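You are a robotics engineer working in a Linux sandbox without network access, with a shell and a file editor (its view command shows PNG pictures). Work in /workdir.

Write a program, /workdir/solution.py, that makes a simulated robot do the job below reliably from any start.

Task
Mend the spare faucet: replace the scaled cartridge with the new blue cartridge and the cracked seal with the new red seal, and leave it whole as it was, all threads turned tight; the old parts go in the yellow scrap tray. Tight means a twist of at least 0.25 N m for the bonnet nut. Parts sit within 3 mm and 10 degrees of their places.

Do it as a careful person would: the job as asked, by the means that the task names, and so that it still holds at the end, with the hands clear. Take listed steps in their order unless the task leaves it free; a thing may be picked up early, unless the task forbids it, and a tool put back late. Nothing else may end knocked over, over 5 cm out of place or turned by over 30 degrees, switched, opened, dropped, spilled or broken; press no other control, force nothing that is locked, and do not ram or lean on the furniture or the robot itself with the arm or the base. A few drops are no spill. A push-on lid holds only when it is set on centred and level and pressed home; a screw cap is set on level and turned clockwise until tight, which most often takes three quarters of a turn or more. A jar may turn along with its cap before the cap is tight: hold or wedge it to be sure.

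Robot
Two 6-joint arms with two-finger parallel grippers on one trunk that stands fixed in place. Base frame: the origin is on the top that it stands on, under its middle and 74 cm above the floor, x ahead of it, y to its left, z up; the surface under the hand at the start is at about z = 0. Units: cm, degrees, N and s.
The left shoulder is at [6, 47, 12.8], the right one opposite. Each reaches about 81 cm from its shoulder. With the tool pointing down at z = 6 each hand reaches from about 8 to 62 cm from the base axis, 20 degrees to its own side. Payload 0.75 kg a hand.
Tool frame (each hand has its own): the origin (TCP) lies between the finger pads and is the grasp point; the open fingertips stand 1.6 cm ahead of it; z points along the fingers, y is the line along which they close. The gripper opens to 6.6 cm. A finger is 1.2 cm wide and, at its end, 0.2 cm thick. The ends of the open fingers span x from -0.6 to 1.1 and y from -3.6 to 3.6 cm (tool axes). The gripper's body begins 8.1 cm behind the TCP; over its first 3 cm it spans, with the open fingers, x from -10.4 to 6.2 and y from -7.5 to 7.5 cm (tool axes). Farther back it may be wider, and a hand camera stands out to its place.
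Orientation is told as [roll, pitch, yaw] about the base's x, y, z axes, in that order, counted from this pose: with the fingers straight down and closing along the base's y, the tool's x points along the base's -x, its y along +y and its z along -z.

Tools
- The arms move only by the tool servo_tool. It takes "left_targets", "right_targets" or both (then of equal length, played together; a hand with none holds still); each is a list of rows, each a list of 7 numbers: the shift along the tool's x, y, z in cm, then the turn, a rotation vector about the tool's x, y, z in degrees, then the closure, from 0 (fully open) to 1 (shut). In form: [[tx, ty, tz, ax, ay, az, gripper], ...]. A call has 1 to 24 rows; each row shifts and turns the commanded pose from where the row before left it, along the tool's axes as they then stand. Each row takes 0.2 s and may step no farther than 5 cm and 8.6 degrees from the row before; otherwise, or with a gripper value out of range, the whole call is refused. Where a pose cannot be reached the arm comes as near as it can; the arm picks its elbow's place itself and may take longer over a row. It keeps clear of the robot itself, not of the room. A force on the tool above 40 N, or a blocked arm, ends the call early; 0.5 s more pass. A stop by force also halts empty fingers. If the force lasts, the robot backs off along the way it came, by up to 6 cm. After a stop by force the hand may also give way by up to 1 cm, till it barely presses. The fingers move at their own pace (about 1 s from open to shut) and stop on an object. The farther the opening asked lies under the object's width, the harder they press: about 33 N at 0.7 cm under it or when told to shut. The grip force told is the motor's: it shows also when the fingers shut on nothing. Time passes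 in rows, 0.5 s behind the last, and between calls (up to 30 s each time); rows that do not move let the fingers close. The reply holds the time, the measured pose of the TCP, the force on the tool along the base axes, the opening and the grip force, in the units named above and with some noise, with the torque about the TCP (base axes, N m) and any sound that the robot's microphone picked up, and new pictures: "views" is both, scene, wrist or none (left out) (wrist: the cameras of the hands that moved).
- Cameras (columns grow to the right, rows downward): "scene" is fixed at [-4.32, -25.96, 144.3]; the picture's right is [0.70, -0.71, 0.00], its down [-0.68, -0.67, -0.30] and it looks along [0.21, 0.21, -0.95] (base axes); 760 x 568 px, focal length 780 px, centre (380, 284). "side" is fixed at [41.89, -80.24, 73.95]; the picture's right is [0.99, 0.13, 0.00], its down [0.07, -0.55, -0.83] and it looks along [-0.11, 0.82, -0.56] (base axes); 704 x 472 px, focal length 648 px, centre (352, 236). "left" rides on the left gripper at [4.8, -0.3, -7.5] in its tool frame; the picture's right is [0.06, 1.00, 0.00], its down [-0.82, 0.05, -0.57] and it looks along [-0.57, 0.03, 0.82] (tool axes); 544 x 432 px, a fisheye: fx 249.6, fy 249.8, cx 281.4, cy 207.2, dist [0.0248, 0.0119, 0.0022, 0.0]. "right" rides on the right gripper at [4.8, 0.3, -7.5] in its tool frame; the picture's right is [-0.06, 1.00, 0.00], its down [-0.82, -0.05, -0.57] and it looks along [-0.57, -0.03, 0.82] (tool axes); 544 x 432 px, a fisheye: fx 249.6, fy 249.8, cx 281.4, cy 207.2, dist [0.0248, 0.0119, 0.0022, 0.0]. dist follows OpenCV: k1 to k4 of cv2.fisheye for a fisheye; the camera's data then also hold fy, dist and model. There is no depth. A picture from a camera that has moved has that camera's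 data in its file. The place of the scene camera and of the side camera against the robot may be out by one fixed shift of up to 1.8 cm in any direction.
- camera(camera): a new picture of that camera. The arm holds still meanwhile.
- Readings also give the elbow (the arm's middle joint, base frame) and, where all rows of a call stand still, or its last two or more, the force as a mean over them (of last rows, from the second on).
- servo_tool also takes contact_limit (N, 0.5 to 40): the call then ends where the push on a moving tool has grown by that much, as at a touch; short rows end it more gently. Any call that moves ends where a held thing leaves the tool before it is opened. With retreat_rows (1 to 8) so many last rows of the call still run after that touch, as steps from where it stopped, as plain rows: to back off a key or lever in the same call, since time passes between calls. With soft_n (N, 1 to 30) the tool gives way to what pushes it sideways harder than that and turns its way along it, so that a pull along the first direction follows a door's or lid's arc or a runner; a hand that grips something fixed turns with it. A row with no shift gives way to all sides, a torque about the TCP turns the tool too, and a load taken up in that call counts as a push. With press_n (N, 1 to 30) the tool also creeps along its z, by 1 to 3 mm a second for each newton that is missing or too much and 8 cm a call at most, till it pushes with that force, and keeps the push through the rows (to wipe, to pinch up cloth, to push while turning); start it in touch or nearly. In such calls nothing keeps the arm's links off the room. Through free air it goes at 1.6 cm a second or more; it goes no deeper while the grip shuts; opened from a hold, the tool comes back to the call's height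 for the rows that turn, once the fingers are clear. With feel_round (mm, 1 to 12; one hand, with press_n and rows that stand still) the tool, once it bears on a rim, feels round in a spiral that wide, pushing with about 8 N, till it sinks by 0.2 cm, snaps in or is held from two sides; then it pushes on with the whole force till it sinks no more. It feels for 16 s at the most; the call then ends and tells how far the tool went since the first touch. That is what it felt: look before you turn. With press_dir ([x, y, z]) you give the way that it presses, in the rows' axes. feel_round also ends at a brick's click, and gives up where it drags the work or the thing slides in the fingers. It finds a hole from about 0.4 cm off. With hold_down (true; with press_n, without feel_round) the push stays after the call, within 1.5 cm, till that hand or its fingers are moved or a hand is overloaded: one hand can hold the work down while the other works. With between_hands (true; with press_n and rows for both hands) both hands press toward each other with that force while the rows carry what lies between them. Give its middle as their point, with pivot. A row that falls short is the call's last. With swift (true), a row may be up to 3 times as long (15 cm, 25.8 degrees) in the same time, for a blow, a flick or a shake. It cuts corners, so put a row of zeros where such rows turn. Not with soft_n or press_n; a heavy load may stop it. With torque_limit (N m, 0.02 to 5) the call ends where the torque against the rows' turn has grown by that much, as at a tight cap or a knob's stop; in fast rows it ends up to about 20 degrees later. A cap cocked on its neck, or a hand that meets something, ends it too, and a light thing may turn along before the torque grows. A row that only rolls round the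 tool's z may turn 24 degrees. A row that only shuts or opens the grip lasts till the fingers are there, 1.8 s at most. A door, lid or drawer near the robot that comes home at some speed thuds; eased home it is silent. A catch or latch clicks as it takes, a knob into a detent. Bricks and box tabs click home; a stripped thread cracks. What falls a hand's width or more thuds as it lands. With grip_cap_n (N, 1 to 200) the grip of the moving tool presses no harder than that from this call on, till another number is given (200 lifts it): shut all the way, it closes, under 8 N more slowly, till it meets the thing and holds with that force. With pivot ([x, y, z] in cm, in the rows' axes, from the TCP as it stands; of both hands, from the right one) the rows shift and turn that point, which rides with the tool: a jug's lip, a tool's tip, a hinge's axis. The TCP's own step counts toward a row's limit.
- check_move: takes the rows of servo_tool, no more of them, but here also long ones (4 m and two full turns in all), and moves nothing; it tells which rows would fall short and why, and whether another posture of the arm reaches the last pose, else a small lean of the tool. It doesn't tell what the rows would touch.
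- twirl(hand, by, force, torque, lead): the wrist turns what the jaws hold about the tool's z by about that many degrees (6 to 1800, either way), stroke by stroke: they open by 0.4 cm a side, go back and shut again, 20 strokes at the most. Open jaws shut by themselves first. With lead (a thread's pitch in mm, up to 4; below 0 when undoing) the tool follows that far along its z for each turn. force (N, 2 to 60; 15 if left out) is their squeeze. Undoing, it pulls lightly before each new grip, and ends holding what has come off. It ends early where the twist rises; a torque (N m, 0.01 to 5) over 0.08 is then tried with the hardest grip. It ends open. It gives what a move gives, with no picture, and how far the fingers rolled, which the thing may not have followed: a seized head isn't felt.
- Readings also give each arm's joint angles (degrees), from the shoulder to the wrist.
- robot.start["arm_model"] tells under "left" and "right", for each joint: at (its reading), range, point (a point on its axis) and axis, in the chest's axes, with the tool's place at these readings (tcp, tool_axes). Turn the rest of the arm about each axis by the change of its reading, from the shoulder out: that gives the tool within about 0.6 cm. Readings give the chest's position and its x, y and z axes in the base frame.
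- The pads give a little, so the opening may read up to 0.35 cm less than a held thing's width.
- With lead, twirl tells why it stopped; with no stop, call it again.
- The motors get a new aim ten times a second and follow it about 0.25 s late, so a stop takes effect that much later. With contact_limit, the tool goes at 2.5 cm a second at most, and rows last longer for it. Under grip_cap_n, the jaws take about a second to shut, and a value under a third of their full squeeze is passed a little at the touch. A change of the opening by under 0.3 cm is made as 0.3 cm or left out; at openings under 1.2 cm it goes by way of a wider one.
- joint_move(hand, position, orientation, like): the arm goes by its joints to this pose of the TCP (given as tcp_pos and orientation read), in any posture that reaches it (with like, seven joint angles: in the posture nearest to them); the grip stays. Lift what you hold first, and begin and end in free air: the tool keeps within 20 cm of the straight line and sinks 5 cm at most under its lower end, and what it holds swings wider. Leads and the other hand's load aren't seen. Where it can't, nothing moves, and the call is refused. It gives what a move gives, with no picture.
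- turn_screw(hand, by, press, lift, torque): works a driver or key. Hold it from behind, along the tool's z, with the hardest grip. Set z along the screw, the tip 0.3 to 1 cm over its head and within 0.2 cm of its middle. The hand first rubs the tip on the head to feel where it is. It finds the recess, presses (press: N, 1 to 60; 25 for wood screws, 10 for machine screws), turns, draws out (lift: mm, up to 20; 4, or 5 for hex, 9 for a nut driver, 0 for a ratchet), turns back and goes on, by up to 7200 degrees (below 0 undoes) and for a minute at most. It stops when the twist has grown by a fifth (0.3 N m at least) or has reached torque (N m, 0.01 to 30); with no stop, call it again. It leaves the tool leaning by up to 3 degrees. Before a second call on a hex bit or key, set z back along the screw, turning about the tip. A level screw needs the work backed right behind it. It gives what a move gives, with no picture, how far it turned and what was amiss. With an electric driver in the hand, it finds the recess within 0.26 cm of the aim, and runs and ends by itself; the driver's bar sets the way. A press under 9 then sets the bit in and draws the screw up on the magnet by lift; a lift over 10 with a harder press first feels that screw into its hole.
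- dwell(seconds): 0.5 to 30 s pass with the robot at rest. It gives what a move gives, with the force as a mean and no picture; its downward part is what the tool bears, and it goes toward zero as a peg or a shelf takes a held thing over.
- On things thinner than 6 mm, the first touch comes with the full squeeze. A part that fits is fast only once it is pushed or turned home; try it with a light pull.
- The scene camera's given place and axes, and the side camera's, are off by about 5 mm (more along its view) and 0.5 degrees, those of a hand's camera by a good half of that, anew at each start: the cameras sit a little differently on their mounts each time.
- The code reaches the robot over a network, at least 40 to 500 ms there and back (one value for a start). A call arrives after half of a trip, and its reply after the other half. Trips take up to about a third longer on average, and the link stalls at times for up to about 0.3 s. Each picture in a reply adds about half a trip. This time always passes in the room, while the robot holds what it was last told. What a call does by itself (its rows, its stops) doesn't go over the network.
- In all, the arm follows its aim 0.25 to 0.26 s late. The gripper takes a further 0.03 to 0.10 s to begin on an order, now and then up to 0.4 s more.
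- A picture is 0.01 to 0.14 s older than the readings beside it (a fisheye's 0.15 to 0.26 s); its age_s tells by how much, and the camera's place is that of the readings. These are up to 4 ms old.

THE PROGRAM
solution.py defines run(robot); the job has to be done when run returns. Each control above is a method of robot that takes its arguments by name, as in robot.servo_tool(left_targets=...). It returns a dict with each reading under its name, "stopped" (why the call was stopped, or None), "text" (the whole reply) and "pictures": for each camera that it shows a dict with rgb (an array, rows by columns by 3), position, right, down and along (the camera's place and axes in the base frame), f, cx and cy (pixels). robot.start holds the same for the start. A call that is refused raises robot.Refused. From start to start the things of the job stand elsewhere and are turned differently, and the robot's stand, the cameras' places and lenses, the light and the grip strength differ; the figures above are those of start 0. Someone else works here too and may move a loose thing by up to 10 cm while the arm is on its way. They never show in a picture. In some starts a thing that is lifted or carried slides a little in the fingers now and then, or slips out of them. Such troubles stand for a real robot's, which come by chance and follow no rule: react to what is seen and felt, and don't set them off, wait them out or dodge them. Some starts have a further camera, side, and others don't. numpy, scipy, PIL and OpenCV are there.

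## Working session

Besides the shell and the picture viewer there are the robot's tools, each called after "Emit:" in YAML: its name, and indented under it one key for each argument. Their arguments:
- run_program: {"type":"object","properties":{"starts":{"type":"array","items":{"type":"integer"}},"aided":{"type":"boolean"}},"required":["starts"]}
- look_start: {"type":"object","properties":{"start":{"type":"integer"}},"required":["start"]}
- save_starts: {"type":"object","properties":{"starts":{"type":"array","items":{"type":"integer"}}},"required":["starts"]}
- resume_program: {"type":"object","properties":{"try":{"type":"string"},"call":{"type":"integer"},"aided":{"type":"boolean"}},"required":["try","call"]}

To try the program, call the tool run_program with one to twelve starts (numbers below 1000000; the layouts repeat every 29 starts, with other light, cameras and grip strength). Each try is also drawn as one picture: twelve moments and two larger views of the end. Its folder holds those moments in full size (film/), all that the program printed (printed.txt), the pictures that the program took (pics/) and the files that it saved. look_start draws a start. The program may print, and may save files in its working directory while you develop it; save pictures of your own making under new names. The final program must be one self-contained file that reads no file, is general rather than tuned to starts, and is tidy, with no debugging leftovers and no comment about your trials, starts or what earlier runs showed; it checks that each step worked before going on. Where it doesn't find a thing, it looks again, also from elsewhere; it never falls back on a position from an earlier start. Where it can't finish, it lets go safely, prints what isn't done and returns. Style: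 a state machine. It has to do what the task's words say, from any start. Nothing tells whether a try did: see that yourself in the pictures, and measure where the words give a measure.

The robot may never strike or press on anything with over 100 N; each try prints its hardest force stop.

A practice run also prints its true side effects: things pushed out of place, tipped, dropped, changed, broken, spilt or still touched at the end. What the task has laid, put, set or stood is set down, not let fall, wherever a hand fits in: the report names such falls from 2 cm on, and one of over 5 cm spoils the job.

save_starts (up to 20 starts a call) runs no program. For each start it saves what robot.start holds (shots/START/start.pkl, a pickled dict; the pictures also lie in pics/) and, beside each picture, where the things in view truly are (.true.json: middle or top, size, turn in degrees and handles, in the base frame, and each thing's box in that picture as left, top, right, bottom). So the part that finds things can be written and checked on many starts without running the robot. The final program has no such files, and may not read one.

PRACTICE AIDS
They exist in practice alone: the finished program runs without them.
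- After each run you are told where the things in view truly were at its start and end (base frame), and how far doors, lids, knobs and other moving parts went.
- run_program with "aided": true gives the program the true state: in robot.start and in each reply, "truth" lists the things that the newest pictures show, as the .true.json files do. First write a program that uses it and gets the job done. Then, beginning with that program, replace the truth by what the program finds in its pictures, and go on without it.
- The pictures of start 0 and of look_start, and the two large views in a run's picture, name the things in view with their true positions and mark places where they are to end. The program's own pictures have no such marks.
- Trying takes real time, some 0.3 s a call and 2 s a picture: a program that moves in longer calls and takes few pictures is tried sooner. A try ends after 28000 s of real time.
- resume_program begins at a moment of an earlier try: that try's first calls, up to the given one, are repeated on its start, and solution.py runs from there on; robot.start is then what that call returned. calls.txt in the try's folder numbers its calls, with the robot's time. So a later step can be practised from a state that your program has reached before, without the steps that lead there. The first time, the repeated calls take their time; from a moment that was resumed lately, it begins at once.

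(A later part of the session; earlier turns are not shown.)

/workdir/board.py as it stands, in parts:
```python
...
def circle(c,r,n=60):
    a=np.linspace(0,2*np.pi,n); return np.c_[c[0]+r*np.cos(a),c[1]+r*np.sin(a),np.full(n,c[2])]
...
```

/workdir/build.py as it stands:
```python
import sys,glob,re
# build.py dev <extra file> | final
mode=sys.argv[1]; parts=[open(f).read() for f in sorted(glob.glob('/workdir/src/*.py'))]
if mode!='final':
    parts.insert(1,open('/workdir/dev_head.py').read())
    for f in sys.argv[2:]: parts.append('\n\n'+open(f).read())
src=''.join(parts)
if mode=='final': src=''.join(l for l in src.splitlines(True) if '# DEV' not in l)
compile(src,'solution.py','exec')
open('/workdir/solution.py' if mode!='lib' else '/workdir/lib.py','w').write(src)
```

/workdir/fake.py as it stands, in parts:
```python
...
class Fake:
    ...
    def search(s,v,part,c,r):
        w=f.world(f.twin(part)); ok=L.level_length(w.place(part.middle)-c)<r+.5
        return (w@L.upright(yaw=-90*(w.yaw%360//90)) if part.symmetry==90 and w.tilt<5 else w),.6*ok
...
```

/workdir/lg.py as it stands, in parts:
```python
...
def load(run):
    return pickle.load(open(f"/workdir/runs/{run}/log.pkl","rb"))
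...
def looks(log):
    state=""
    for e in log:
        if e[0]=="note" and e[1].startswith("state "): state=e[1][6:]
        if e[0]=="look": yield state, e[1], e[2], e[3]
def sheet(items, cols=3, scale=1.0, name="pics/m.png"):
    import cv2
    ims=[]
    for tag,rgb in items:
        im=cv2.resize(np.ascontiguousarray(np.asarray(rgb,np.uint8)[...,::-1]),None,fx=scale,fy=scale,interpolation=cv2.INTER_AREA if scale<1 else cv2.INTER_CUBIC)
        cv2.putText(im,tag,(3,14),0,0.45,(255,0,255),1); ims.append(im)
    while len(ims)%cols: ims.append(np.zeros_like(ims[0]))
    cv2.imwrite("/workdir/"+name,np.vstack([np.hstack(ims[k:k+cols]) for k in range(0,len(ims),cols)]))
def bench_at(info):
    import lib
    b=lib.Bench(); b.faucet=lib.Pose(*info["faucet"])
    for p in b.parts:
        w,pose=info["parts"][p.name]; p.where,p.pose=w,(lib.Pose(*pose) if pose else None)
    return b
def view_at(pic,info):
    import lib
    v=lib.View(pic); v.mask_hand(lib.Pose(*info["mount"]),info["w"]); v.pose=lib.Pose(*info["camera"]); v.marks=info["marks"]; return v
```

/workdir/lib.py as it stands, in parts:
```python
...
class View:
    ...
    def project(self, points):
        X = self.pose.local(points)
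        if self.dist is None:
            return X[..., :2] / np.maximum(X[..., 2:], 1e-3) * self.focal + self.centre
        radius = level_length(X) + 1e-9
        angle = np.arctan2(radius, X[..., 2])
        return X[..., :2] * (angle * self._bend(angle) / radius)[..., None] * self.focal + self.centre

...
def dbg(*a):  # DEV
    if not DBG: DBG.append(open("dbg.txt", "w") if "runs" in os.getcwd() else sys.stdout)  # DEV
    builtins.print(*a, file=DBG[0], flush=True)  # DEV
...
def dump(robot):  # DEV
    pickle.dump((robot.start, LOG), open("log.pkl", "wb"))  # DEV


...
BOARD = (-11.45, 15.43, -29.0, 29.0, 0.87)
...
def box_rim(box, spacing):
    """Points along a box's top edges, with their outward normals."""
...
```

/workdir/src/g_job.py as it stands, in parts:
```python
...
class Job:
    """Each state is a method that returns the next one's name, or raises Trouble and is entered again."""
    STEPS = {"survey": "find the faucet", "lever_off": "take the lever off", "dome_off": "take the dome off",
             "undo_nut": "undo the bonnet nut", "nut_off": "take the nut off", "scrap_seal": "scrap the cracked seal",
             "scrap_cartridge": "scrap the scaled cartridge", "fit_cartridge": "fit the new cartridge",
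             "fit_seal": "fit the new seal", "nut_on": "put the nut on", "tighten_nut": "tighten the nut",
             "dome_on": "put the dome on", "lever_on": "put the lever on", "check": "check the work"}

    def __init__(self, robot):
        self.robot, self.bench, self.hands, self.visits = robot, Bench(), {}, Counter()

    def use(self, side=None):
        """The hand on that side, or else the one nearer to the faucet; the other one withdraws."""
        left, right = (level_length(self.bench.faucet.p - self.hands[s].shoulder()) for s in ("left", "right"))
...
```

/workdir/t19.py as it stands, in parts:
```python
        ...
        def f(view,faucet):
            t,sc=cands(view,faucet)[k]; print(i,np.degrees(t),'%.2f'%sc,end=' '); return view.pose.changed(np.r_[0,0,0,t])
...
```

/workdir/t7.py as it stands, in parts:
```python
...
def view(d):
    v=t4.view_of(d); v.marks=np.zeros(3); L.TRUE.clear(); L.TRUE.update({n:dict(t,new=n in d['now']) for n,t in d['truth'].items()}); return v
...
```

```bash
cd /workdir; sed -n 31,125p runs/017_start3/dbg.txt | grep -v "check \|mount" | cut -c1-200
```

```text
FELL lever from [-0.77 20.24 10.09] T [-4.25 19.69  0.2 ] -178/90
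###### recover 1 t 26.6 #14
== find lever t 26.6 #14 l [-0.75 22.86 12.  ] h-77 l3 w 6.59 F [7.1, -4.9, -0.2] 0.04
  chose 0 of 45 room 8.6 twist 0
  marks left [110  41  24] change [-0.08  0.05 -0.  ] [ 0.05 -0.04 -0.05] of 200 surprise 0.1
  SEARCH lever 3 11 0.30 [-0.8  16.94  1.15] 82 0.29 [-0.78 16.91  1.1 ] 81 T [-4.25 19.69  0.2 ] -178/90
  SEARCH lever 3 178 0.27 [-1.24 16.74  3.33] -269 0.26 [-1.21 16.71  3.28] -269 T [-4.25 19.69  0.2 ] -178/90
  SEARCH lever 3 90 0.26 [-0.42 20.37  2.3 ] -159 0.26 [-0.18 21.34  2.35] -165 T [-4.25 19.69  0.2 ] -178/90
  SEARCH lever 3 90 0.42 [-2.07 16.48  2.28] -176 0.41 [-2.08 16.5   2.31] -180 T [-4.25 19.69  0.2 ] -178/90
  chose 0 of 45 room 9.9 twist 49
  marks left [190  45  41] change [ 0.03  0.02 -0.06] [-0.07 -0.    0.08] of 291 surprise 0.2
  SEARCH lever 12 11 0.36 [-0.92 17.14  1.11] -82 0.25 [-0.39 30.65  0.28] 7 T [-4.25 19.69  0.2 ] -178/90
  SEARCH lever 12 178 0.25 [-0.96 30.73  2.44] -174 0.18 [-1.06 30.38  2.44] -184 T [-4.25 19.69  0.2 ] -178/90
  SEARCH lever 12 90 0.38 [ 0.06 31.6   1.48] -270 0.27 [-0.18 22.22  2.37] -164 T [-4.25 19.69  0.2 ] -178/90
  SEARCH lever 12 90 0.67 [-2.09 16.52  2.28] -178 0.66 [-2.1  16.55  2.31] -175 T [-4.25 19.69  0.2 ] -178/90
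  chose 0 of 45 room 8.5 twist 0
  marks left [121  51  35] change [-0.02 -0.01  0.02] [-0.04 -0.05 -0.07] of 213 surprise 0.0
  SEARCH lever 3 11 0.32 [-1.08 16.34  1.3 ] -92 0.32 [-1.09 16.35  1.31] -92 T [-4.25 19.69  0.2 ] -178/90
  SEARCH lever 3 178 0.21 [-1.25 16.58  3.35] -269 0.20 [ 2.04 16.71  3.29] -262 T [-4.25 19.69  0.2 ] -178/90
  SEARCH lever 3 90 0.24 [ 2.45 16.86  2.39] 6 0.24 [ 2.48 16.89  2.36] 4 T [-4.25 19.69  0.2 ] -178/90
  SEARCH lever 3 90 0.42 [-2.14 16.62  2.4 ] -170 0.42 [-2.14 16.62  2.39] -171 T [-4.25 19.69  0.2 ] -178/90
  chose 1 of 45 room 9.9 twist 13
  marks left [150  10  39] change [ 0.02 -0.01  0.  ] [ 0.09 -0.15 -0.02] of 214 surprise 0.1
  SEARCH lever 12 11 0.39 [-12.52  19.93   0.28] -268 0.33 [-0.8  16.27  1.1 ] -97 T [-4.25 19.69  0.2 ] -178/90
  SEARCH lever 12 178 0.34 [-12.69  19.56   2.41] -86 0.22 [-12.86  19.     2.44] 76 T [-4.25 19.69  0.2 ] -178/90
  SEARCH lever 12 90 0.49 [-13.7   20.14   1.46] -179 0.47 [-13.71  19.84   1.47] -179 T [-4.25 19.69  0.2 ] -178/90
  SEARCH lever 12 90 0.43 [-9.72 24.32  2.35] -2 0.40 [-9.72 23.11  2.35] -1 T [-4.25 19.69  0.2 ] -178/90
  chose 0 of 45 room 9.9 twist 0
  marks left [121  31  79] change [-0.12 -0.05 -0.02] [-0.    0.11  0.16] of 257 surprise 0.4
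  SEARCH lever 3 11 0.33 [-11.24  16.91   1.2 ] -90 0.32 [-11.33  23.57   1.17] -269 T [-4.25 19.69  0.2 ] -178/90
  SEARCH lever 3 178 0.26 [-10.8   16.37   3.41] -93 0.18 [-13.49  20.07   2.45] -68 T [-4.25 19.69  0.2 ] -178/90
  SEARCH lever 3 90 0.22 [-14.52  17.78   1.49] -171 0.21 [-9.95 19.28  2.44] -3 T [-4.25 19.69  0.2 ] -178/90
  SEARCH lever 3 90 0.24 [-10.    22.99   2.33] -2 0.24 [-9.97 23.12  2.34] -4 T [-4.25 19.69  0.2 ] -178/90
  chose 0 of 45 room 9.9 twist 0
  marks left [150  75  48] change [0.02 0.04 0.04] [ 0.01 -0.17 -0.12] of 291 surprise 0.2
  SEARCH lever 12 11 0.44 [ 4.1  28.18  1.15] -181 0.43 [ 4.11 28.18  1.14] -181 T [-4.25 19.69  0.2 ] -178/90
  SEARCH lever 12 178 0.35 [-12.65  18.17   2.42] -87 0.32 [-1.22  6.64  6.25] 1 T [-4.25 19.69  0.2 ] -178/90
  SEARCH lever 12 90 0.37 [15.03 18.88  2.39] 3 0.32 [-13.72  18.64   1.48] -176 T [-4.25 19.69  0.2 ] -178/90
  SEARCH lever 12 90 0.41 [-2.06 16.55  2.24] -172 0.41 [-2.06 16.56  2.26] -178 T [-4.25 19.69  0.2 ] -178/90
  chose 0 of 45 room 8.4 twist 0
  marks left [51  0 22] change [ 0.   -0.03  0.02] [-0.09  0.01  0.11] of 84 surprise 0.1
  SEARCH lever 3 11 0.33 [ 4.17 28.36  1.14] -180 0.33 [ 7.35 28.23  1.18] -0 T [-4.25 19.69  0.2 ] -178/90
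  SEARCH lever 3 178 0.33 [ 4.53 28.32  3.32] -0 0.33 [ 4.57 28.31  3.3 ] -0 T [-4.25 19.69  0.2 ] -178/90
  SEARCH lever 3 90 0.36 [ 2.48 30.63  1.48] 88 0.27 [ 7.53 29.28  2.35] -259 T [-4.25 19.69  0.2 ] -178/90
  SEARCH lever 3 90 0.35 [ 6.22 29.42  2.28] 82 0.33 [ 4.13 29.21  2.28] 84 T [-4.25 19.69  0.2 ] -178/90
  chose 0 of 45 room 9.9 twist 0
  marks left [186  32  90] change [-0.01  0.03 -0.02] [0.08 0.06 0.06] of 310 surprise 0.0
  SEARCH lever 12 11 0.45 [-0.9  16.33  1.18] -89 0.44 [-0.93 16.36  1.22] -89 T [-4.25 19.69  0.2 ] -178/90
  SEARCH lever 12 178 0.38 [-1.45 16.56  3.29] 84 0.36 [-1.54 16.62  3.37] 83 T [-4.25 19.69  0.2 ] -178/90
  SEARCH lever 12 90 0.43 [ 0.1  16.53  2.37] -5 0.41 [ 0.12 16.56  2.38] -7 T [-4.25 19.69  0.2 ] -178/90
  SEARCH lever 12 90 0.54 [-7.03 31.27  1.46] 88 0.47 [-9.83 10.02  2.34] 4 T [-4.25 19.69  0.2 ] -178/90
  chose 0 of 45 room 9.9 twist 0
  marks left [98  4  2] change [ 0.01  0.08 -0.01] [ 0.14 -0.08  0.04] of 142 surprise 0.3
  SEARCH lever 3 11 0.34 [-10.64  29.02   1.16] 88 0.33 [-10.61  29.02   1.15] 88 T [-4.25 19.69  0.2 ] -178/90
  SEARCH lever 3 178 0.38 [-10.5   29.15   3.29] -92 0.34 [-10.5   29.09   3.33] -92 T [-4.25 19.69  0.2 ] -178/90
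  SEARCH lever 3 90 0.34 [-9.69 27.22  2.33] -88 0.33 [-10.37  27.27   2.33] -88 T [-4.25 19.69  0.2 ] -178/90
  SEARCH lever 3 90 0.46 [-9.59 27.93  2.39] -2 0.43 [-9.58 28.39  2.35] 2 T [-4.25 19.69  0.2 ] -178/90
  chose 0 of 6 room 2.1 twist 153
  loose lever 0.25 [-9.87 27.93  2.38] 12/89 moved [-0.28 -0.   -0.01] T [-4.25 19.69  0.2 ] -178/90
TROUBLE recover the lever is not where it was
###### recover 2 t 194.3 #34
== find lever t 194.3 #34 l [-11.29  15.34   8.87] h-268 l45 w 4.39 F [-4.1, 9.0, 0.1] -0.03
  chose 0 of 45 room 9.9 twist 0
  marks left [80 29 31] change [-0.06  0.01  0.03] [-0.03  0.15 -0.15] of 174 surprise 0.2
  SEARCH lever 3 11 0.30 [-10.93  30.89   0.26] 90 0.27 [-11.38  28.85   1.11] -268 T [-4.25 19.69  0.2 ] -178/90
  SEARCH lever 3 178 0.30 [-11.18  28.03   3.35] 3 0.29 [-11.19  28.01   3.35] 4 T [-4.25 19.69  0.2 ] -178/90
  SEARCH lever 3 90 0.34 [-10.7   27.1    2.36] -86 0.27 [-13.59  27.23   1.44] -99 T [-4.25 19.69  0.2 ] -178/90
  SEARCH lever 3 90 0.37 [-6.1  31.64  1.52] 84 0.37 [-5.98 31.85  1.52] 88 T [-4.25 19.69  0.2 ] -178/90
  chose 2 of 45 room 9.9 twist 15
  marks left [123  30  43] change [ 0.06 -0.02 -0.05] [-0.12 -0.06  0.17] of 197 surprise 0.2
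  SEARCH lever 12 11 0.46 [-0.96 16.56  1.2 ] -91 0.37 [ 0.1  23.97  1.22] -257 T [-4.25 19.69  0.2 ] -178/90
  SEARCH lever 12 178 0.43 [-11.09  28.     3.27] 3 0.43 [-10.59  28.36   3.36] -92 T [-4.25 19.69  0.2 ] -178/90
  SEARCH lever 12 90 0.40 [-10.63  27.04   2.38] -88 0.33 [-9.62 18.2   2.41] 8 T [-4.25 19.69  0.2 ] -178/90
  SEARCH lever 12 90 0.49 [-9.64 23.32  2.38] 3 0.49 [-9.64 27.76  2.39] -4 T [-4.25 19.69  0.2 ] -178/90
  chose 0 of 45 room 9.9 twist 0
  marks left [80 27 45] change [-0.02 -0.04 -0.02] [-0.03 -0.05 -0.19] of 181 surprise 0.2
  SEARCH lever 3 11 0.24 [-11.1   23.29   1.16] 90 0.22 [-11.27  19.78   1.17] -92 T [-4.25 19.69  0.2 ] -178/90
  SEARCH lever 3 178 0.27 [-10.6   27.49   3.34] -94 0.26 [-10.62  27.48   3.36] -94 T [-4.25 19.69  0.2 ] -178/90
  SEARCH lever 3 90 0.27 [-9.52 21.17  2.44] 0 0.21 [-14.43  19.97   1.47] -167 T [-4.25 19.69  0.2 ] -178/90
```

```bash
cd /workdir; python3 build.py lib; cat > v1.py <<'E'
from lg import *
import sys
run=sys.argv[1]; a,b=float(sys.argv[2]),float(sys.argv[3]); n=int(sys.argv[4]) if len(sys.argv)>4 else 9
st,log=load(run)
items=[("t%.0f %s"%(i["t"],s),p["rgb"]) for state,s,p,i in looks(log) if a<=i["t"]<=b][:n]
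sheet(items,3,0.9)
E
python3 v1.py 017_start2 476 540
```

```text
(no output)
```

View /workdir/pics/m.png

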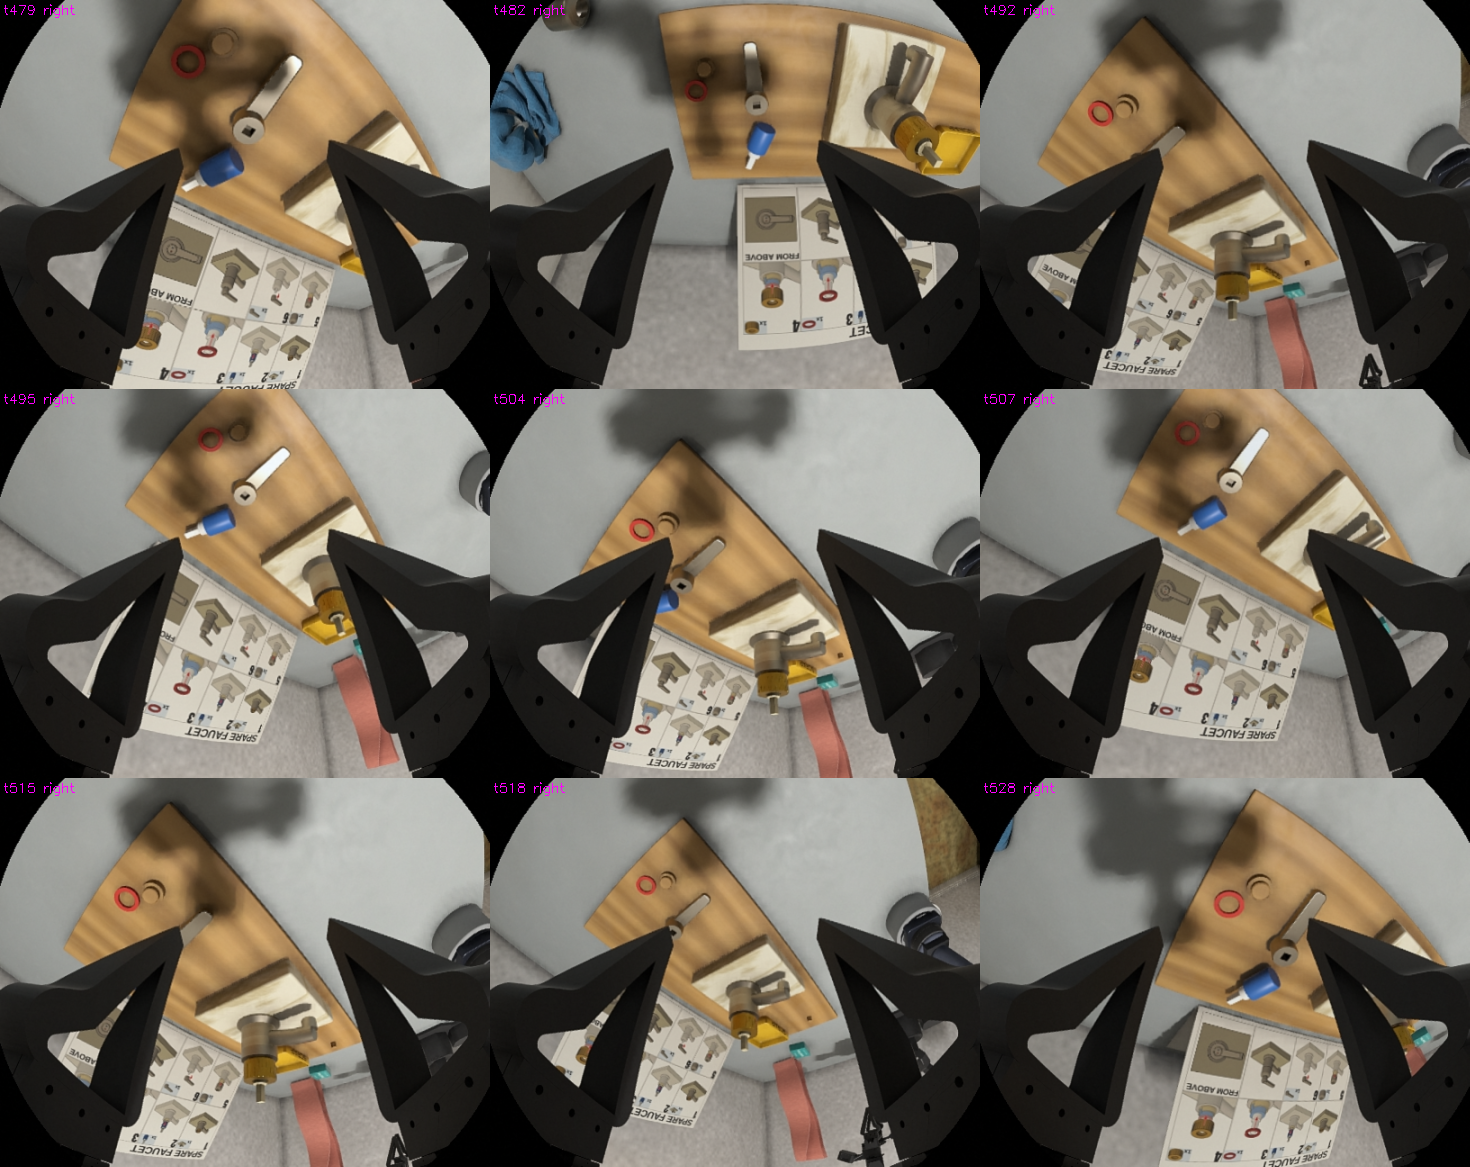

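```bash
cd /workdir; cp -r src old/src_017; cat src/c_board.py; python3 - <<'E'
from lg import *
st,log=load("017_start3")
for state,s,p,i in looks(log):
    if i["t"]>26:
        for k,v in i["truth"].items(): print(k,{a:b for a,b in v.items() if a not in("name","box")})
        break
E
```

```text
# ---------------------------------------------------------------- the board and the faucet's slab as landmarks
# The work frame is the board's, with its origin on the table under the faucet's place.
# Boxes are (x from, x to, y from, y to, top).

BOARD = (-11.45, 15.43, -29.0, 29.0, 0.87)
SLAB = (-9.98, 7.0, -7.48, 7.48, 3.67)
COLUMN = (-2.8, 2.8, -2.8, 2.8, 14.0)
SPOUT = (-9.0, 0.0, -1.3, 1.3, 9.4)


def box_rim(box, spacing):
    """Points along a box's top edges, with their outward normals."""
    x0, x1, y0, y1, top = box
    corners = np.array([[x0, y0, top], [x1, y0, top], [x1, y1, top], [x0, y1, top]])
    points, normals = [], []
    for a, b in zip(corners, np.roll(corners, -1, 0)):
        length = np.linalg.norm(b - a)
        t = np.linspace(0.6, length - 0.6, int(length / spacing))[:, None] / length
        points.append(a + t * (b - a))
        normals.append(np.tile(np.cross(b - a, UP) / length, (len(t), 1)))
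    return np.vstack(points), np.vstack(normals)


BOARD_RIM, SLAB_RIM = box_rim(BOARD, 0.6), box_rim(SLAB, 0.35)


def behind_box(box, points, eye, foot=0.0, margin=0.4):
    ray = eye - points
    ray = np.where(np.abs(ray) < 1e-6, 1e-6, ray)
    a = (vec(box[0] - margin, box[2] - margin, foot) - points) / ray
    b = (vec(box[1] + margin, box[3] + margin, box[4] + margin / 2) - points) / ray
    enter, leave = np.minimum(a, b).max(-1), np.maximum(a, b).min(-1)
    return (enter < leave) & (leave > 0)


def landmark_edges(eye, faucet, cover=Solid()):
    """Edges seen from `eye`: points, normals that leave the wood, and 0 for the board's outline,
    1 for the slab against the wood, 2 for the slab's top against its own side."""
    points, normals = BOARD_RIM[0].copy(), BOARD_RIM[1]
    points[((eye - points) * normals).sum(1) > 0, 2] = -0.04
    seen = ~behind_box(SLAB, faucet.local(points), faucet.local(eye))
    top, out = faucet.place(SLAB_RIM[0]), SLAB_RIM[1] @ faucet.R.T
    facing = ((eye - top) * out).sum(1) / (eye[2] - SLAB[4])
    ground = top + (top - eye) * (SLAB[4] - BOARD[4]) / (eye[2] - SLAB[4])
    clear = ((facing < -0.02) & (ground[:, 0] > BOARD[0] + 0.4) & (ground[:, 0] < BOARD[1] - 0.4)) | (facing > 0.15)
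    top[facing > 0, 2] += 0.11
    kind = np.r_[np.zeros(seen.sum()), np.where(facing[clear] > 0, 2, 1)]
    points, normals = np.vstack([points[seen], top[clear]]), np.vstack([normals[seen], -out[clear]])
    sight = faucet.local(points), faucet.local(eye)
    free = ~behind_box(COLUMN, *sight, 0, 0.2) & ~behind_box(SPOUT, *sight, 6, 0.2) & ~cover.hides(points, eye)
    return points[free], normals[free], kind[free]


def contrast(view, shade, inner, outer):
    """How much stronger a shade is at the inner pixels than at the outer ones: the mean along the last axis, 1 at most."""
    maps = np.dstack([shade, view.lit * view.clear])
    inner, outer = sample(maps, inner), sample(maps, outer)
    return (np.clip((inner[..., 0] - outer[..., 0]) / 0.15, -1, 1) * inner[..., 1] * outer[..., 1]).mean(-1)


def place_outline(view, shade, points, normals, placings):
    """The pose, near one of the placings (x, y, yaw), at which an outline best bounds a shade, and how well."""
    def pixels(X):
        flat = (X[:, 0] + 1j * X[:, 1]) * np.exp(1j * np.radians(placings[:, 2:])) + placings[:, :1] + 1j * placings[:, 1:2]
        return view.project(np.dstack([flat.real, flat.imag, np.broadcast_to(X[:, 2], flat.shape)]))

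    for margin in (1.5, 0.9, 0.5):
        score = contrast(view, shade, pixels(points - margin * normals), pixels(points + margin * normals))
        best = placings[score > score.max() - 0.01]
        best = best[np.linalg.norm(best - best.mean(0), axis=1).argmin()]
        placings = best + margin * grid(*[np.linspace(-1.2, 1.2, 11)] * 3) * [1, 1, 60 / level_length(points).max()]
    return upright(best[0], best[1], 0, best[2]), score.max()


def find_board(view):
    """The work frame as a fixed camera sees it."""
    points, normals = np.vstack([BOARD_RIM[0], SLAB_RIM[0]])[::6], np.vstack([BOARD_RIM[1], -SLAB_RIM[1]])[::6]
    return place_outline(view, view.warmth, points, normals, grid(np.arange(15, 55, 1.5), np.arange(-30, 30, 1.5), np.arange(-20, 21, 5)))


def find_slab(view, faucet):
    """The faucet's pose, looked for widely about the given one."""
    placings = vec(*faucet.p[:2], faucet.yaw) + grid(np.arange(-12, 12.1, 1.2), np.arange(-12, 12.1, 1.2), np.arange(-32, 33, 8))
    return place_outline(view, view.warmth, SLAB_RIM[0][::4], -SLAB_RIM[1][::4], placings)


def find_tray(view):
    _, green, blue = cv2.split(view.soft)
    placings = grid(np.arange(-14, 18, 1.2), np.arange(-6, 42, 1.2), np.arange(-90, 90, 15))
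    return place_outline(view, 0.6 * (green - blue) / (green + blue + 20), *box_rim((-4.8, 4.8, -6.3, 6.3, 2.8), 1.0), placings)


def turned_to_landmarks(view, faucet):
    """The view's pose, turned by up to ten degrees about each axis: the few turns at which the wood's outline fits best."""
    points, normals, kind = landmark_edges(view.pose.p, faucet)
    points, normals = points[kind < 2][::3], normals[kind < 2][::3]
    normal, (uv, slope) = view.edge_frame(points, np.cross(normals, UP), normals)[1], view.slope(points)
    slope = np.cross(slope, (points - view.pose.p)[:, None])
    turns = np.radians(grid(*[np.arange(-10.5, 10.6, 1.5)] * 3))
    moved = uv + (turns @ slope.reshape(-1, 3).T).reshape(len(turns), -1, 2)
    score, poses = contrast(view, view.warmth, moved - 6 * normal, moved + 6 * normal), []
    for _ in range(5):
        turn = turns[score.argmax()]
        score[np.linalg.norm(turns - turn, axis=1) < np.radians(4)] = -1
        poses.append(view.pose.changed(np.r_[0, 0, 0, turn]))
    return poses


def trace_landmarks(view, uv, normal, kind, reach):
    """How far along its normal each edge is seen from its pixel, and whether it is seen at all."""
    steps = np.arange(-reach - 5, reach + 5.1)
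    warmth, lit = profiles(view.warmth, uv, normal, steps), profiles(view.lit, uv, normal, steps) > 0.99
    shade = -0.4 * np.log(profiles(view.soft, uv, normal, steps)[..., 2] + 15)
    level = np.where(kind[:, None] == 2, shade, warmth)
    lit |= (kind[:, None] == 2) & lit[:, -1:]
    drop = (level[:, 3:-7] + level[:, 2:-8] - level[:, 7:-3] - level[:, 8:-2]) / 2
    drop *= lit[:, 1:-9] & lit[:, 5:-5] & lit[:, 9:-1]
    best = (np.minimum(drop, 0.25) + 0.2 * drop - 0.02 * np.abs(steps[5:-5]) / reach).argmax(1)
    offset = steps[5:-5][best]
    fine = np.arange(-5, 5.1, 0.5)
    colour = profiles(view.rgb, uv + offset[:, None] * normal, normal, fine)
    ground = colour[:, -3:, 0].sum(1) / (colour[:, -3:, 2].sum(1) + 1)
    level = np.where(kind[:, None] == 0, colour[..., 0] - ground[:, None] * colour[..., 2], -colour[..., 2])
    offset = offset + peak_centre((level[:, :-2] - level[:, 2:]) * np.exp(-fine[1:-1] ** 2 / 32), fine[1:-1])
    return offset, (drop[np.arange(len(drop)), best] > 0.06) & (sample(view.clear, uv) > 0.5)


LandmarkFit = namedtuple("LandmarkFit", "camera faucet told marks expected")


def fit_landmarks(view, spread, faucet, cover):
    """Fits the camera's pose, whose covariance is `spread`, and the faucet's to the landmarks. Returns both poses,
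    what the picture tells about the first (inverse covariance), how many points of each kind fit and how many should."""
    wide = np.diag(spread)[3:].max() > np.radians(2.2) ** 2
    starts = [view.pose] + (turned_to_landmarks(view, faucet) if wide else [])
    fits = [refine_landmarks(view.posed(start), view.pose, spread, faucet, cover) for start in starts]
    return max(fits, key=lambda fit: fit.marks.sum() - 0.5 * fit.expected)


def refine_landmarks(view, given, spread, faucet, cover):
    stood = faucet
    prior = np.diag(np.r_[np.zeros(6), 1 / vec(0.2, 0.2, np.radians(1.0)) ** 2])
    own = np.zeros((9, 9))
    own[:6, :6] = np.linalg.inv(spread)
    for reach in (12, 6, 3):
        points, normals, kind = landmark_edges(view.pose.p, faucet, cover)
        uv, normal, gain = view.edge_frame(points, np.cross(normals, UP), normals)
        offset, seen = trace_landmarks(view, uv, normal, kind, reach)
        points, normal, gain, kind = points[seen], normal[seen], gain[seen], kind[seen]
        found, on_slab, loose = uv[seen] + offset[seen, None] * normal, kind[:, None] > 0, faucet.local(points)
        J = np.c_[-gain, np.cross(gain, points - view.pose.p), on_slab * np.c_[gain[:, :2], np.cross(points - faucet.p, gain)[:, 2]]]
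        for scale in reach / vec(2, 3, 4):
            miss = ((found - view.project(np.where(on_slab, faucet.place(loose), points))) * normal).sum(1)
            weight = np.where(kind == 0, 0.3, 0.15) / (1 + (miss / max(scale, 1.0)) ** 2) ** 2
            told, moved = J.T @ (J * weight[:, None]) + prior, faucet.change_from(stood)[[0, 1, 5]]
            step = np.linalg.solve(told + own, J.T @ (weight * miss) - (prior + own) @ np.r_[view.pose.change_from(given), moved])
            view.pose, faucet = view.pose.changed(step[:6]), faucet.changed(vec(*step[6:8], 0, 0, 0, step[8]))
    told = told[:6, :6] - told[:6, 6:] @ np.linalg.solve(told[6:, 6:], told[6:, :6])
    marks = np.bincount(kind[np.abs(miss) < 1.2].astype(int), minlength=3)
    return LandmarkFit(view.pose, faucet, told, marks, (sample(view.clear, uv) > 0.5).sum())
new blue cartridge {'centre': [39.5, -7.1, 4.7], 'size': [3.0, 3.3, 7.5], 'yaw': -151.0, 'tilt': 0, 'foot_top_z': [0.9, 8.4], 'c': array([  5. , -12.1,   4.7]), 'new': True}
new red seal {'centre': [30.5, -19.0, 1.9], 'size': [2.9, 2.9, 0.4], 'yaw': 90.0, 'tilt': 0, 'foot_top_z': [1.7, 2.1], 'c': array([ -4. , -24. ,   1.9]), 'new': True}
faucet dome {'centre': [34.5, 5.0, 12.0], 'size': [5.2, 5.2, 4.2], 'yaw': -90.0, 'tilt': 0, 'foot_top_z': [9.9, 14.1], 'c': array([ 0.,  0., 12.]), 'new': True}
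spare faucet lever {'centre': [33.4, 24.8, 2.1], 'size': [3.0, 9.3, 2.4], 'yaw': 92.0, 'tilt': 90, 'foot_top_z': [0.2, 4.0], 'c': array([-1.1, 19.8,  2.1]), 'new': True}
spare faucet body {'centre': [33.0, 5.0, 6.1], 'size': [15.0, 17.0, 10.4], 'yaw': -90.0, 'tilt': 0, 'foot_top_z': [0.9, 11.3], 'c': array([-1.5,  0. ,  6.1]), 'new': True}
yellow scrap tray {'centre': [42.5, 25.5, 2.2], 'size': [13.0, 10.0, 2.5], 'yaw': -90.0, 'tilt': 0, 'foot_top_z': [0.9, 3.4], 'c': array([ 8. , 20.5,  2.2]), 'new': True}
faucet parts board {'centre': [36.5, 5.0, 1.2], 'size': [58.0, 27.0, 2.3], 'yaw': -90.0, 'tilt': 0, 'foot_top_z': [0.0, 2.3], 'c': array([2. , 0. , 1.2]), 'new': True}
dental floss pack {'centre': [40.5, 47.0, 1.2], 'size': [8.5, 5.2, 2.4], 'yaw': -98.0, 'tilt': 0, 'foot_top_z': [0.0, 2.4], 'c': array([ 6. , 42. ,  1.2]), 'new': True}
faucet leaflet {'centre': [63.5, 3.2, 13.3], 'size': [42.0, 19.3, 26.5], 'yaw': -88.0, 'tilt': 0, 'foot_top_z': [0.0, 26.5], 'c': array([29. , -1.8, 13.3]), 'new': True}
blue t-shirt {'centre': [33.3, -55.6, 3.2], 'corners': [[23.2, -50.5, 0.4], [38.1, -67.3, 0.8], [43.3, -59.0, 0.2], [26.3, -45.6, 0.4]], 'top_z': 11.1, 'own_corners': [[25.4, -56.0, 0.1], [32.6, -55.2, 0.1], [38.3, -65.4, 0.1], [27.8, -47.9, 0.1]], 'lies_open': 0.21, 'neck': [41.7, -57.8, 0.5], 'c': array([ -1.2, -60.6,   3.2]), 'new': True}
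bonnet nut {'centre': [34.5, 5.0, 11.6], 'size': [4.4, 4.4, 2.7], 'yaw': -90.0, 'tilt': 0, 'foot_top_z': [10.3, 13.0], 'c': array([ 0. ,  0. , 11.6]), 'new': True}
scaled cartridge {'centre': [34.7, 5.0, 12.2], 'size': [3.0, 3.3, 7.5], 'yaw': -90.0, 'tilt': 0, 'foot_top_z': [8.5, 16.0], 'c': array([ 0.2,  0. , 12.2]), 'new': True}
```

```bash
cd /workdir; nproc; free -g | head -2; cat > ts.py <<'E'
"""test set of views with a fallen part"""
from lg import *
import glob, re
KEY={"new cartridge":"blue cart","new seal":"red seal"}
cases=[]
for s in (0,2,3,5,6,7,10,11,13,14,15):
    run="017_start%d"%s
    st,log=load(run)
    fell=[]
    txt=open(f"runs/{run}/dbg.txt").read().split("\n")
    for k,l in enumerate(txt):
        if l.startswith("FELL"):
            name=l[5:l.index(" from")]
            t=float(re.search(r" t ([\d.]+)",txt[k+1]).group(1)); fell.append((t,name))
    seen={}
    for state,side,pic,i in looks(log):
        if state!="recover": continue
        t0,name=[f for f in fell if f[0]<=i["t"]][-1]
        where=i["parts"][name][0]
        if where in("hand","faucet"): continue
        tr=[v for k,v in i["truth"].items() if KEY.get(name,name) in k][0]
        key=(t0,name,tuple(np.round(tr["c"],0)))
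        seen.setdefault(key,[]).append((run,name,pic,i,tr))
    for key,v in seen.items():
        pick=v[:7]
        print(run,key[1],key[2],v[0][4]["tilt"],len(v))
        cases+=pick
pickle.dump(cases,open("cases.pkl","wb")); print(len(cases))
E
python3 ts.py
```

```text
2
               total        used        free      shared  buff/cache   available
Mem:               3           0           3           0           0           3
017_start0 lever (np.float64(-5.0), np.float64(17.0), np.float64(2.0)) 178 3
017_start0 lever (np.float64(-6.0), np.float64(22.0), np.float64(2.0)) 90 4
017_start0 lever (np.float64(-8.0), np.float64(21.0), np.float64(2.0)) 90 55
017_start2 lever (np.float64(-2.0), np.float64(-18.0), np.float64(2.0)) 178 28
017_start2 dome (np.float64(-15.0), np.float64(-40.0), np.float64(3.0)) 90 24
017_start3 lever (np.float64(-1.0), np.float64(20.0), np.float64(2.0)) 90 52
017_start3 lever (np.float64(-5.0), np.float64(14.0), np.float64(2.0)) 90 3
017_start3 lever (np.float64(-4.0), np.float64(20.0), np.float64(2.0)) 11 4
017_start5 new cartridge (np.float64(1.0), np.float64(-18.0), np.float64(2.0)) 90 3
017_start5 new cartridge (np.float64(-0.0), np.float64(-16.0), np.float64(2.0)) 90 3
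017_start5 new cartridge (np.float64(-9.0), np.float64(-25.0), np.float64(5.0)) 0 5
017_start5 new cartridge (np.float64(-9.0), np.float64(-26.0), np.float64(5.0)) 0 5
017_start5 new cartridge (np.float64(-1.0), np.float64(-24.0), np.float64(2.0)) 90 3
017_start5 new cartridge (np.float64(7.0), np.float64(-21.0), np.float64(5.0)) 0 6
017_start5 new seal (np.float64(4.0), np.float64(-24.0), np.float64(1.0)) 0 21
017_start6 new cartridge (np.float64(-6.0), np.float64(-14.0), np.float64(2.0)) 90 5
017_start6 new cartridge (np.float64(4.0), np.float64(-24.0), np.float64(2.0)) 90 3
017_start6 new cartridge (np.float64(-9.0), np.float64(-27.0), np.float64(5.0)) 0 5
017_start6 new cartridge (np.float64(-0.0), np.float64(-16.0), np.float64(2.0)) 90 3
017_start6 new cartridge (np.float64(3.0), np.float64(-24.0), np.float64(2.0)) 90 3
017_start6 new cartridge (np.float64(-9.0), np.float64(-26.0), np.float64(5.0)) 0 6
017_start6 new seal (np.float64(-5.0), np.float64(-24.0), np.float64(2.0)) 38 26
017_start7 lever (np.float64(-8.0), np.float64(28.0), np.float64(1.0)) 18 5
017_start7 lever (np.float64(-8.0), np.float64(18.0), np.float64(2.0)) 90 3
017_start7 lever (np.float64(-10.0), np.float64(22.0), np.float64(1.0)) 17 4
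017_start7 lever (np.float64(-4.0), np.float64(26.0), np.float64(2.0)) 58 91
017_start10 new cartridge (np.float64(3.0), np.float64(-16.0), np.float64(2.0)) 90 3
017_start10 new cartridge (np.float64(-0.0), np.float64(-15.0), np.float64(2.0)) 90 3
017_start10 new cartridge (np.float64(-9.0), np.float64(-26.0), np.float64(5.0)) 0 5
017_start10 new seal (np.float64(-4.0), np.float64(-18.0), np.float64(1.0)) 0 3
017_start10 new seal (np.float64(-4.0), np.float64(-17.0), np.float64(1.0)) 0 18
017_start11 bonnet nut (np.float64(-9.0), np.float64(12.0), np.float64(3.0)) 90 7
017_start13 lever (np.float64(1.0), np.float64(-13.0), np.float64(2.0)) 178 3
017_start13 lever (np.float64(-4.0), np.float64(-20.0), np.float64(2.0)) 90 4
017_start13 lever (np.float64(7.0), np.float64(-16.0), np.float64(2.0)) 11 4
017_start13 lever (np.float64(-4.0), np.float64(-12.0), np.float64(2.0)) 11 23
017_start13 dome (np.float64(-4.0), np.float64(-22.0), np.float64(4.0)) 142 79
017_start14 cracked seal (np.float64(1.0), np.float64(26.0), np.float64(1.0)) 180 68
017_start15 cracked seal (np.float64(3.0), np.float64(12.0), np.float64(1.0)) 0 3
017_start15 cracked seal (np.float64(3.0), np.float64(11.0), np.float64(1.0)) 0 39
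195
```

```bash
cd /workdir; ls -la cases.pkl; cat > t31.py <<'E'
from lg import *
from lib import *
import cv2
cases=pickle.load(open("cases.pkl","rb"))
def bold(view, bench, part):
    v=copy.copy(view)
    clear=view.clear*view.lit*0+view.clear
    def draw(points, thick):
        for u in view.project(points): cv2.circle(clear,tuple(int(x) for x in u),thick,0.0,-1)
    def fill(points):
        hull=cv2.convexHull(np.int32(np.clip(view.project(points),-999,1999)))
        cv2.fillConvexPoly(clear,hull,0.0); cv2.polylines(clear,[hull],True,0.0,5)
    rim=box_rim(BOARD,0.2)[0]
    draw(rim,3); draw(rim*[1,1,0],3)
    v.clear=clear
    return v
items=[]
for k in map(int,sys.argv[1:]):
    run,name,pic,i,tr=cases[k]
    b=bench_at(i); v=view_at(pic,i)
    gx,gy=(cv2.Sobel(v.soft,-1,*w,scale=0.125) for w in((1,0),(0,1)))
    g=np.sqrt((gx*gx+gy*gy).sum(-1)); rel=g/(cv2.GaussianBlur(v.value,(0,0),2)+30)
    m=np.clip(rel/0.12,0,1)*v.clear*255
    items+=[("%d %s %s"%(k,run,name),pic["rgb"]),("noise %.1f"%v.noise,np.dstack([m]*3))]
sheet(items,4,0.75)
E
python3 - <<'E'
import pickle
c=pickle.load(open("/workdir/cases.pkl","rb"))
last=None
for k,(run,name,pic,i,tr) in enumerate(c):
    key=(run,name,tuple(tr["c"].round(0)))
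    if key!=last: print(k,run[9:],name,tr["c"].round(1),tr["tilt"],end=" | ")
    last=key
E
python3 t31.py 0 8 28 29 82 104 153 170 175 190
```

```text
-rw-r--r-- 1 agent agent 138276827 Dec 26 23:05 cases.pkl
0 0 lever [-4.8 16.9  2. ] 178 | 3 0 lever [-5.8 21.5  2.1] 90 | 7 0 lever [-8.4 20.9  2.1] 90 | 14 2 lever [ -2.3 -18.    2. ] 178 | 21 2 dome [-15.2 -40.    2.6] 90 | 28 3 lever [-1.1 19.8  2.1] 90 | 35 3 lever [-4.6 14.2  2.1] 90 | 38 3 lever [-4.5 20.2  1.7] 11 | 42 5 new cartridge [  0.9 -18.3   2.4] 90 | 45 5 new cartridge [ -0.4 -15.5   2.4] 90 | 48 5 new cartridge [ -8.8 -25.1   4.7] 0 | 53 5 new cartridge [ -8.6 -26.4   4.7] 0 | 58 5 new cartridge [ -1.2 -24.1   2.5] 90 | 61 5 new cartridge [  7.4 -21.2   4.7] 0 | 67 5 new seal [  3.8 -24.4   1.1] 0 | 74 6 new cartridge [ -5.6 -14.4   2.5] 90 | 79 6 new cartridge [  4.  -23.7   2.5] 90 | 82 6 new cartridge [ -9.  -26.6   4.7] 0 | 87 6 new cartridge [ -0.1 -16.2   2.5] 90 | 90 6 new cartridge [  3.4 -23.9   2.5] 90 | 93 6 new cartridge [ -8.7 -25.6   4.7] 0 | 99 6 new seal [ -4.7 -23.6   2. ] 38 | 106 7 lever [-8.5 27.9  1.4] 18 | 111 7 lever [-8.5 17.9  2.1] 90 | 114 7 lever [-10.2  22.1   1.4] 17 | 118 7 lever [-4.  26.   2.1] 58 | 125 10 new cartridge [  2.7 -16.    2.3] 90 | 128 10 new cartridge [ -0.3 -15.4   2.3] 90 | 131 10 new cartridge [ -9.  -26.4   4.7] 0 | 136 10 new seal [ -4.4 -17.7   1.1] 0 | 139 10 new seal [ -4.4 -17.3   1.1] 0 | 146 11 bonnet nut [-9.3 11.6  3.2] 90 | 153 13 lever [  0.6 -13.    2. ] 178 | 156 13 lever [ -4.5 -20.3   2.1] 90 | 160 13 lever [  6.8 -16.5   1.7] 11 | 164 13 lever [ -4.  -12.4   1.7] 11 | 171 13 dome [ -3.8 -21.9   3.6] 142 | 178 14 cracked seal [ 0.6 26.3  1.1] 180 | 185 15 cracked seal [ 2.6 11.5  1.1] 0 | 188 15 cracked seal [ 2.8 11.3  1.1] 0 | 
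```

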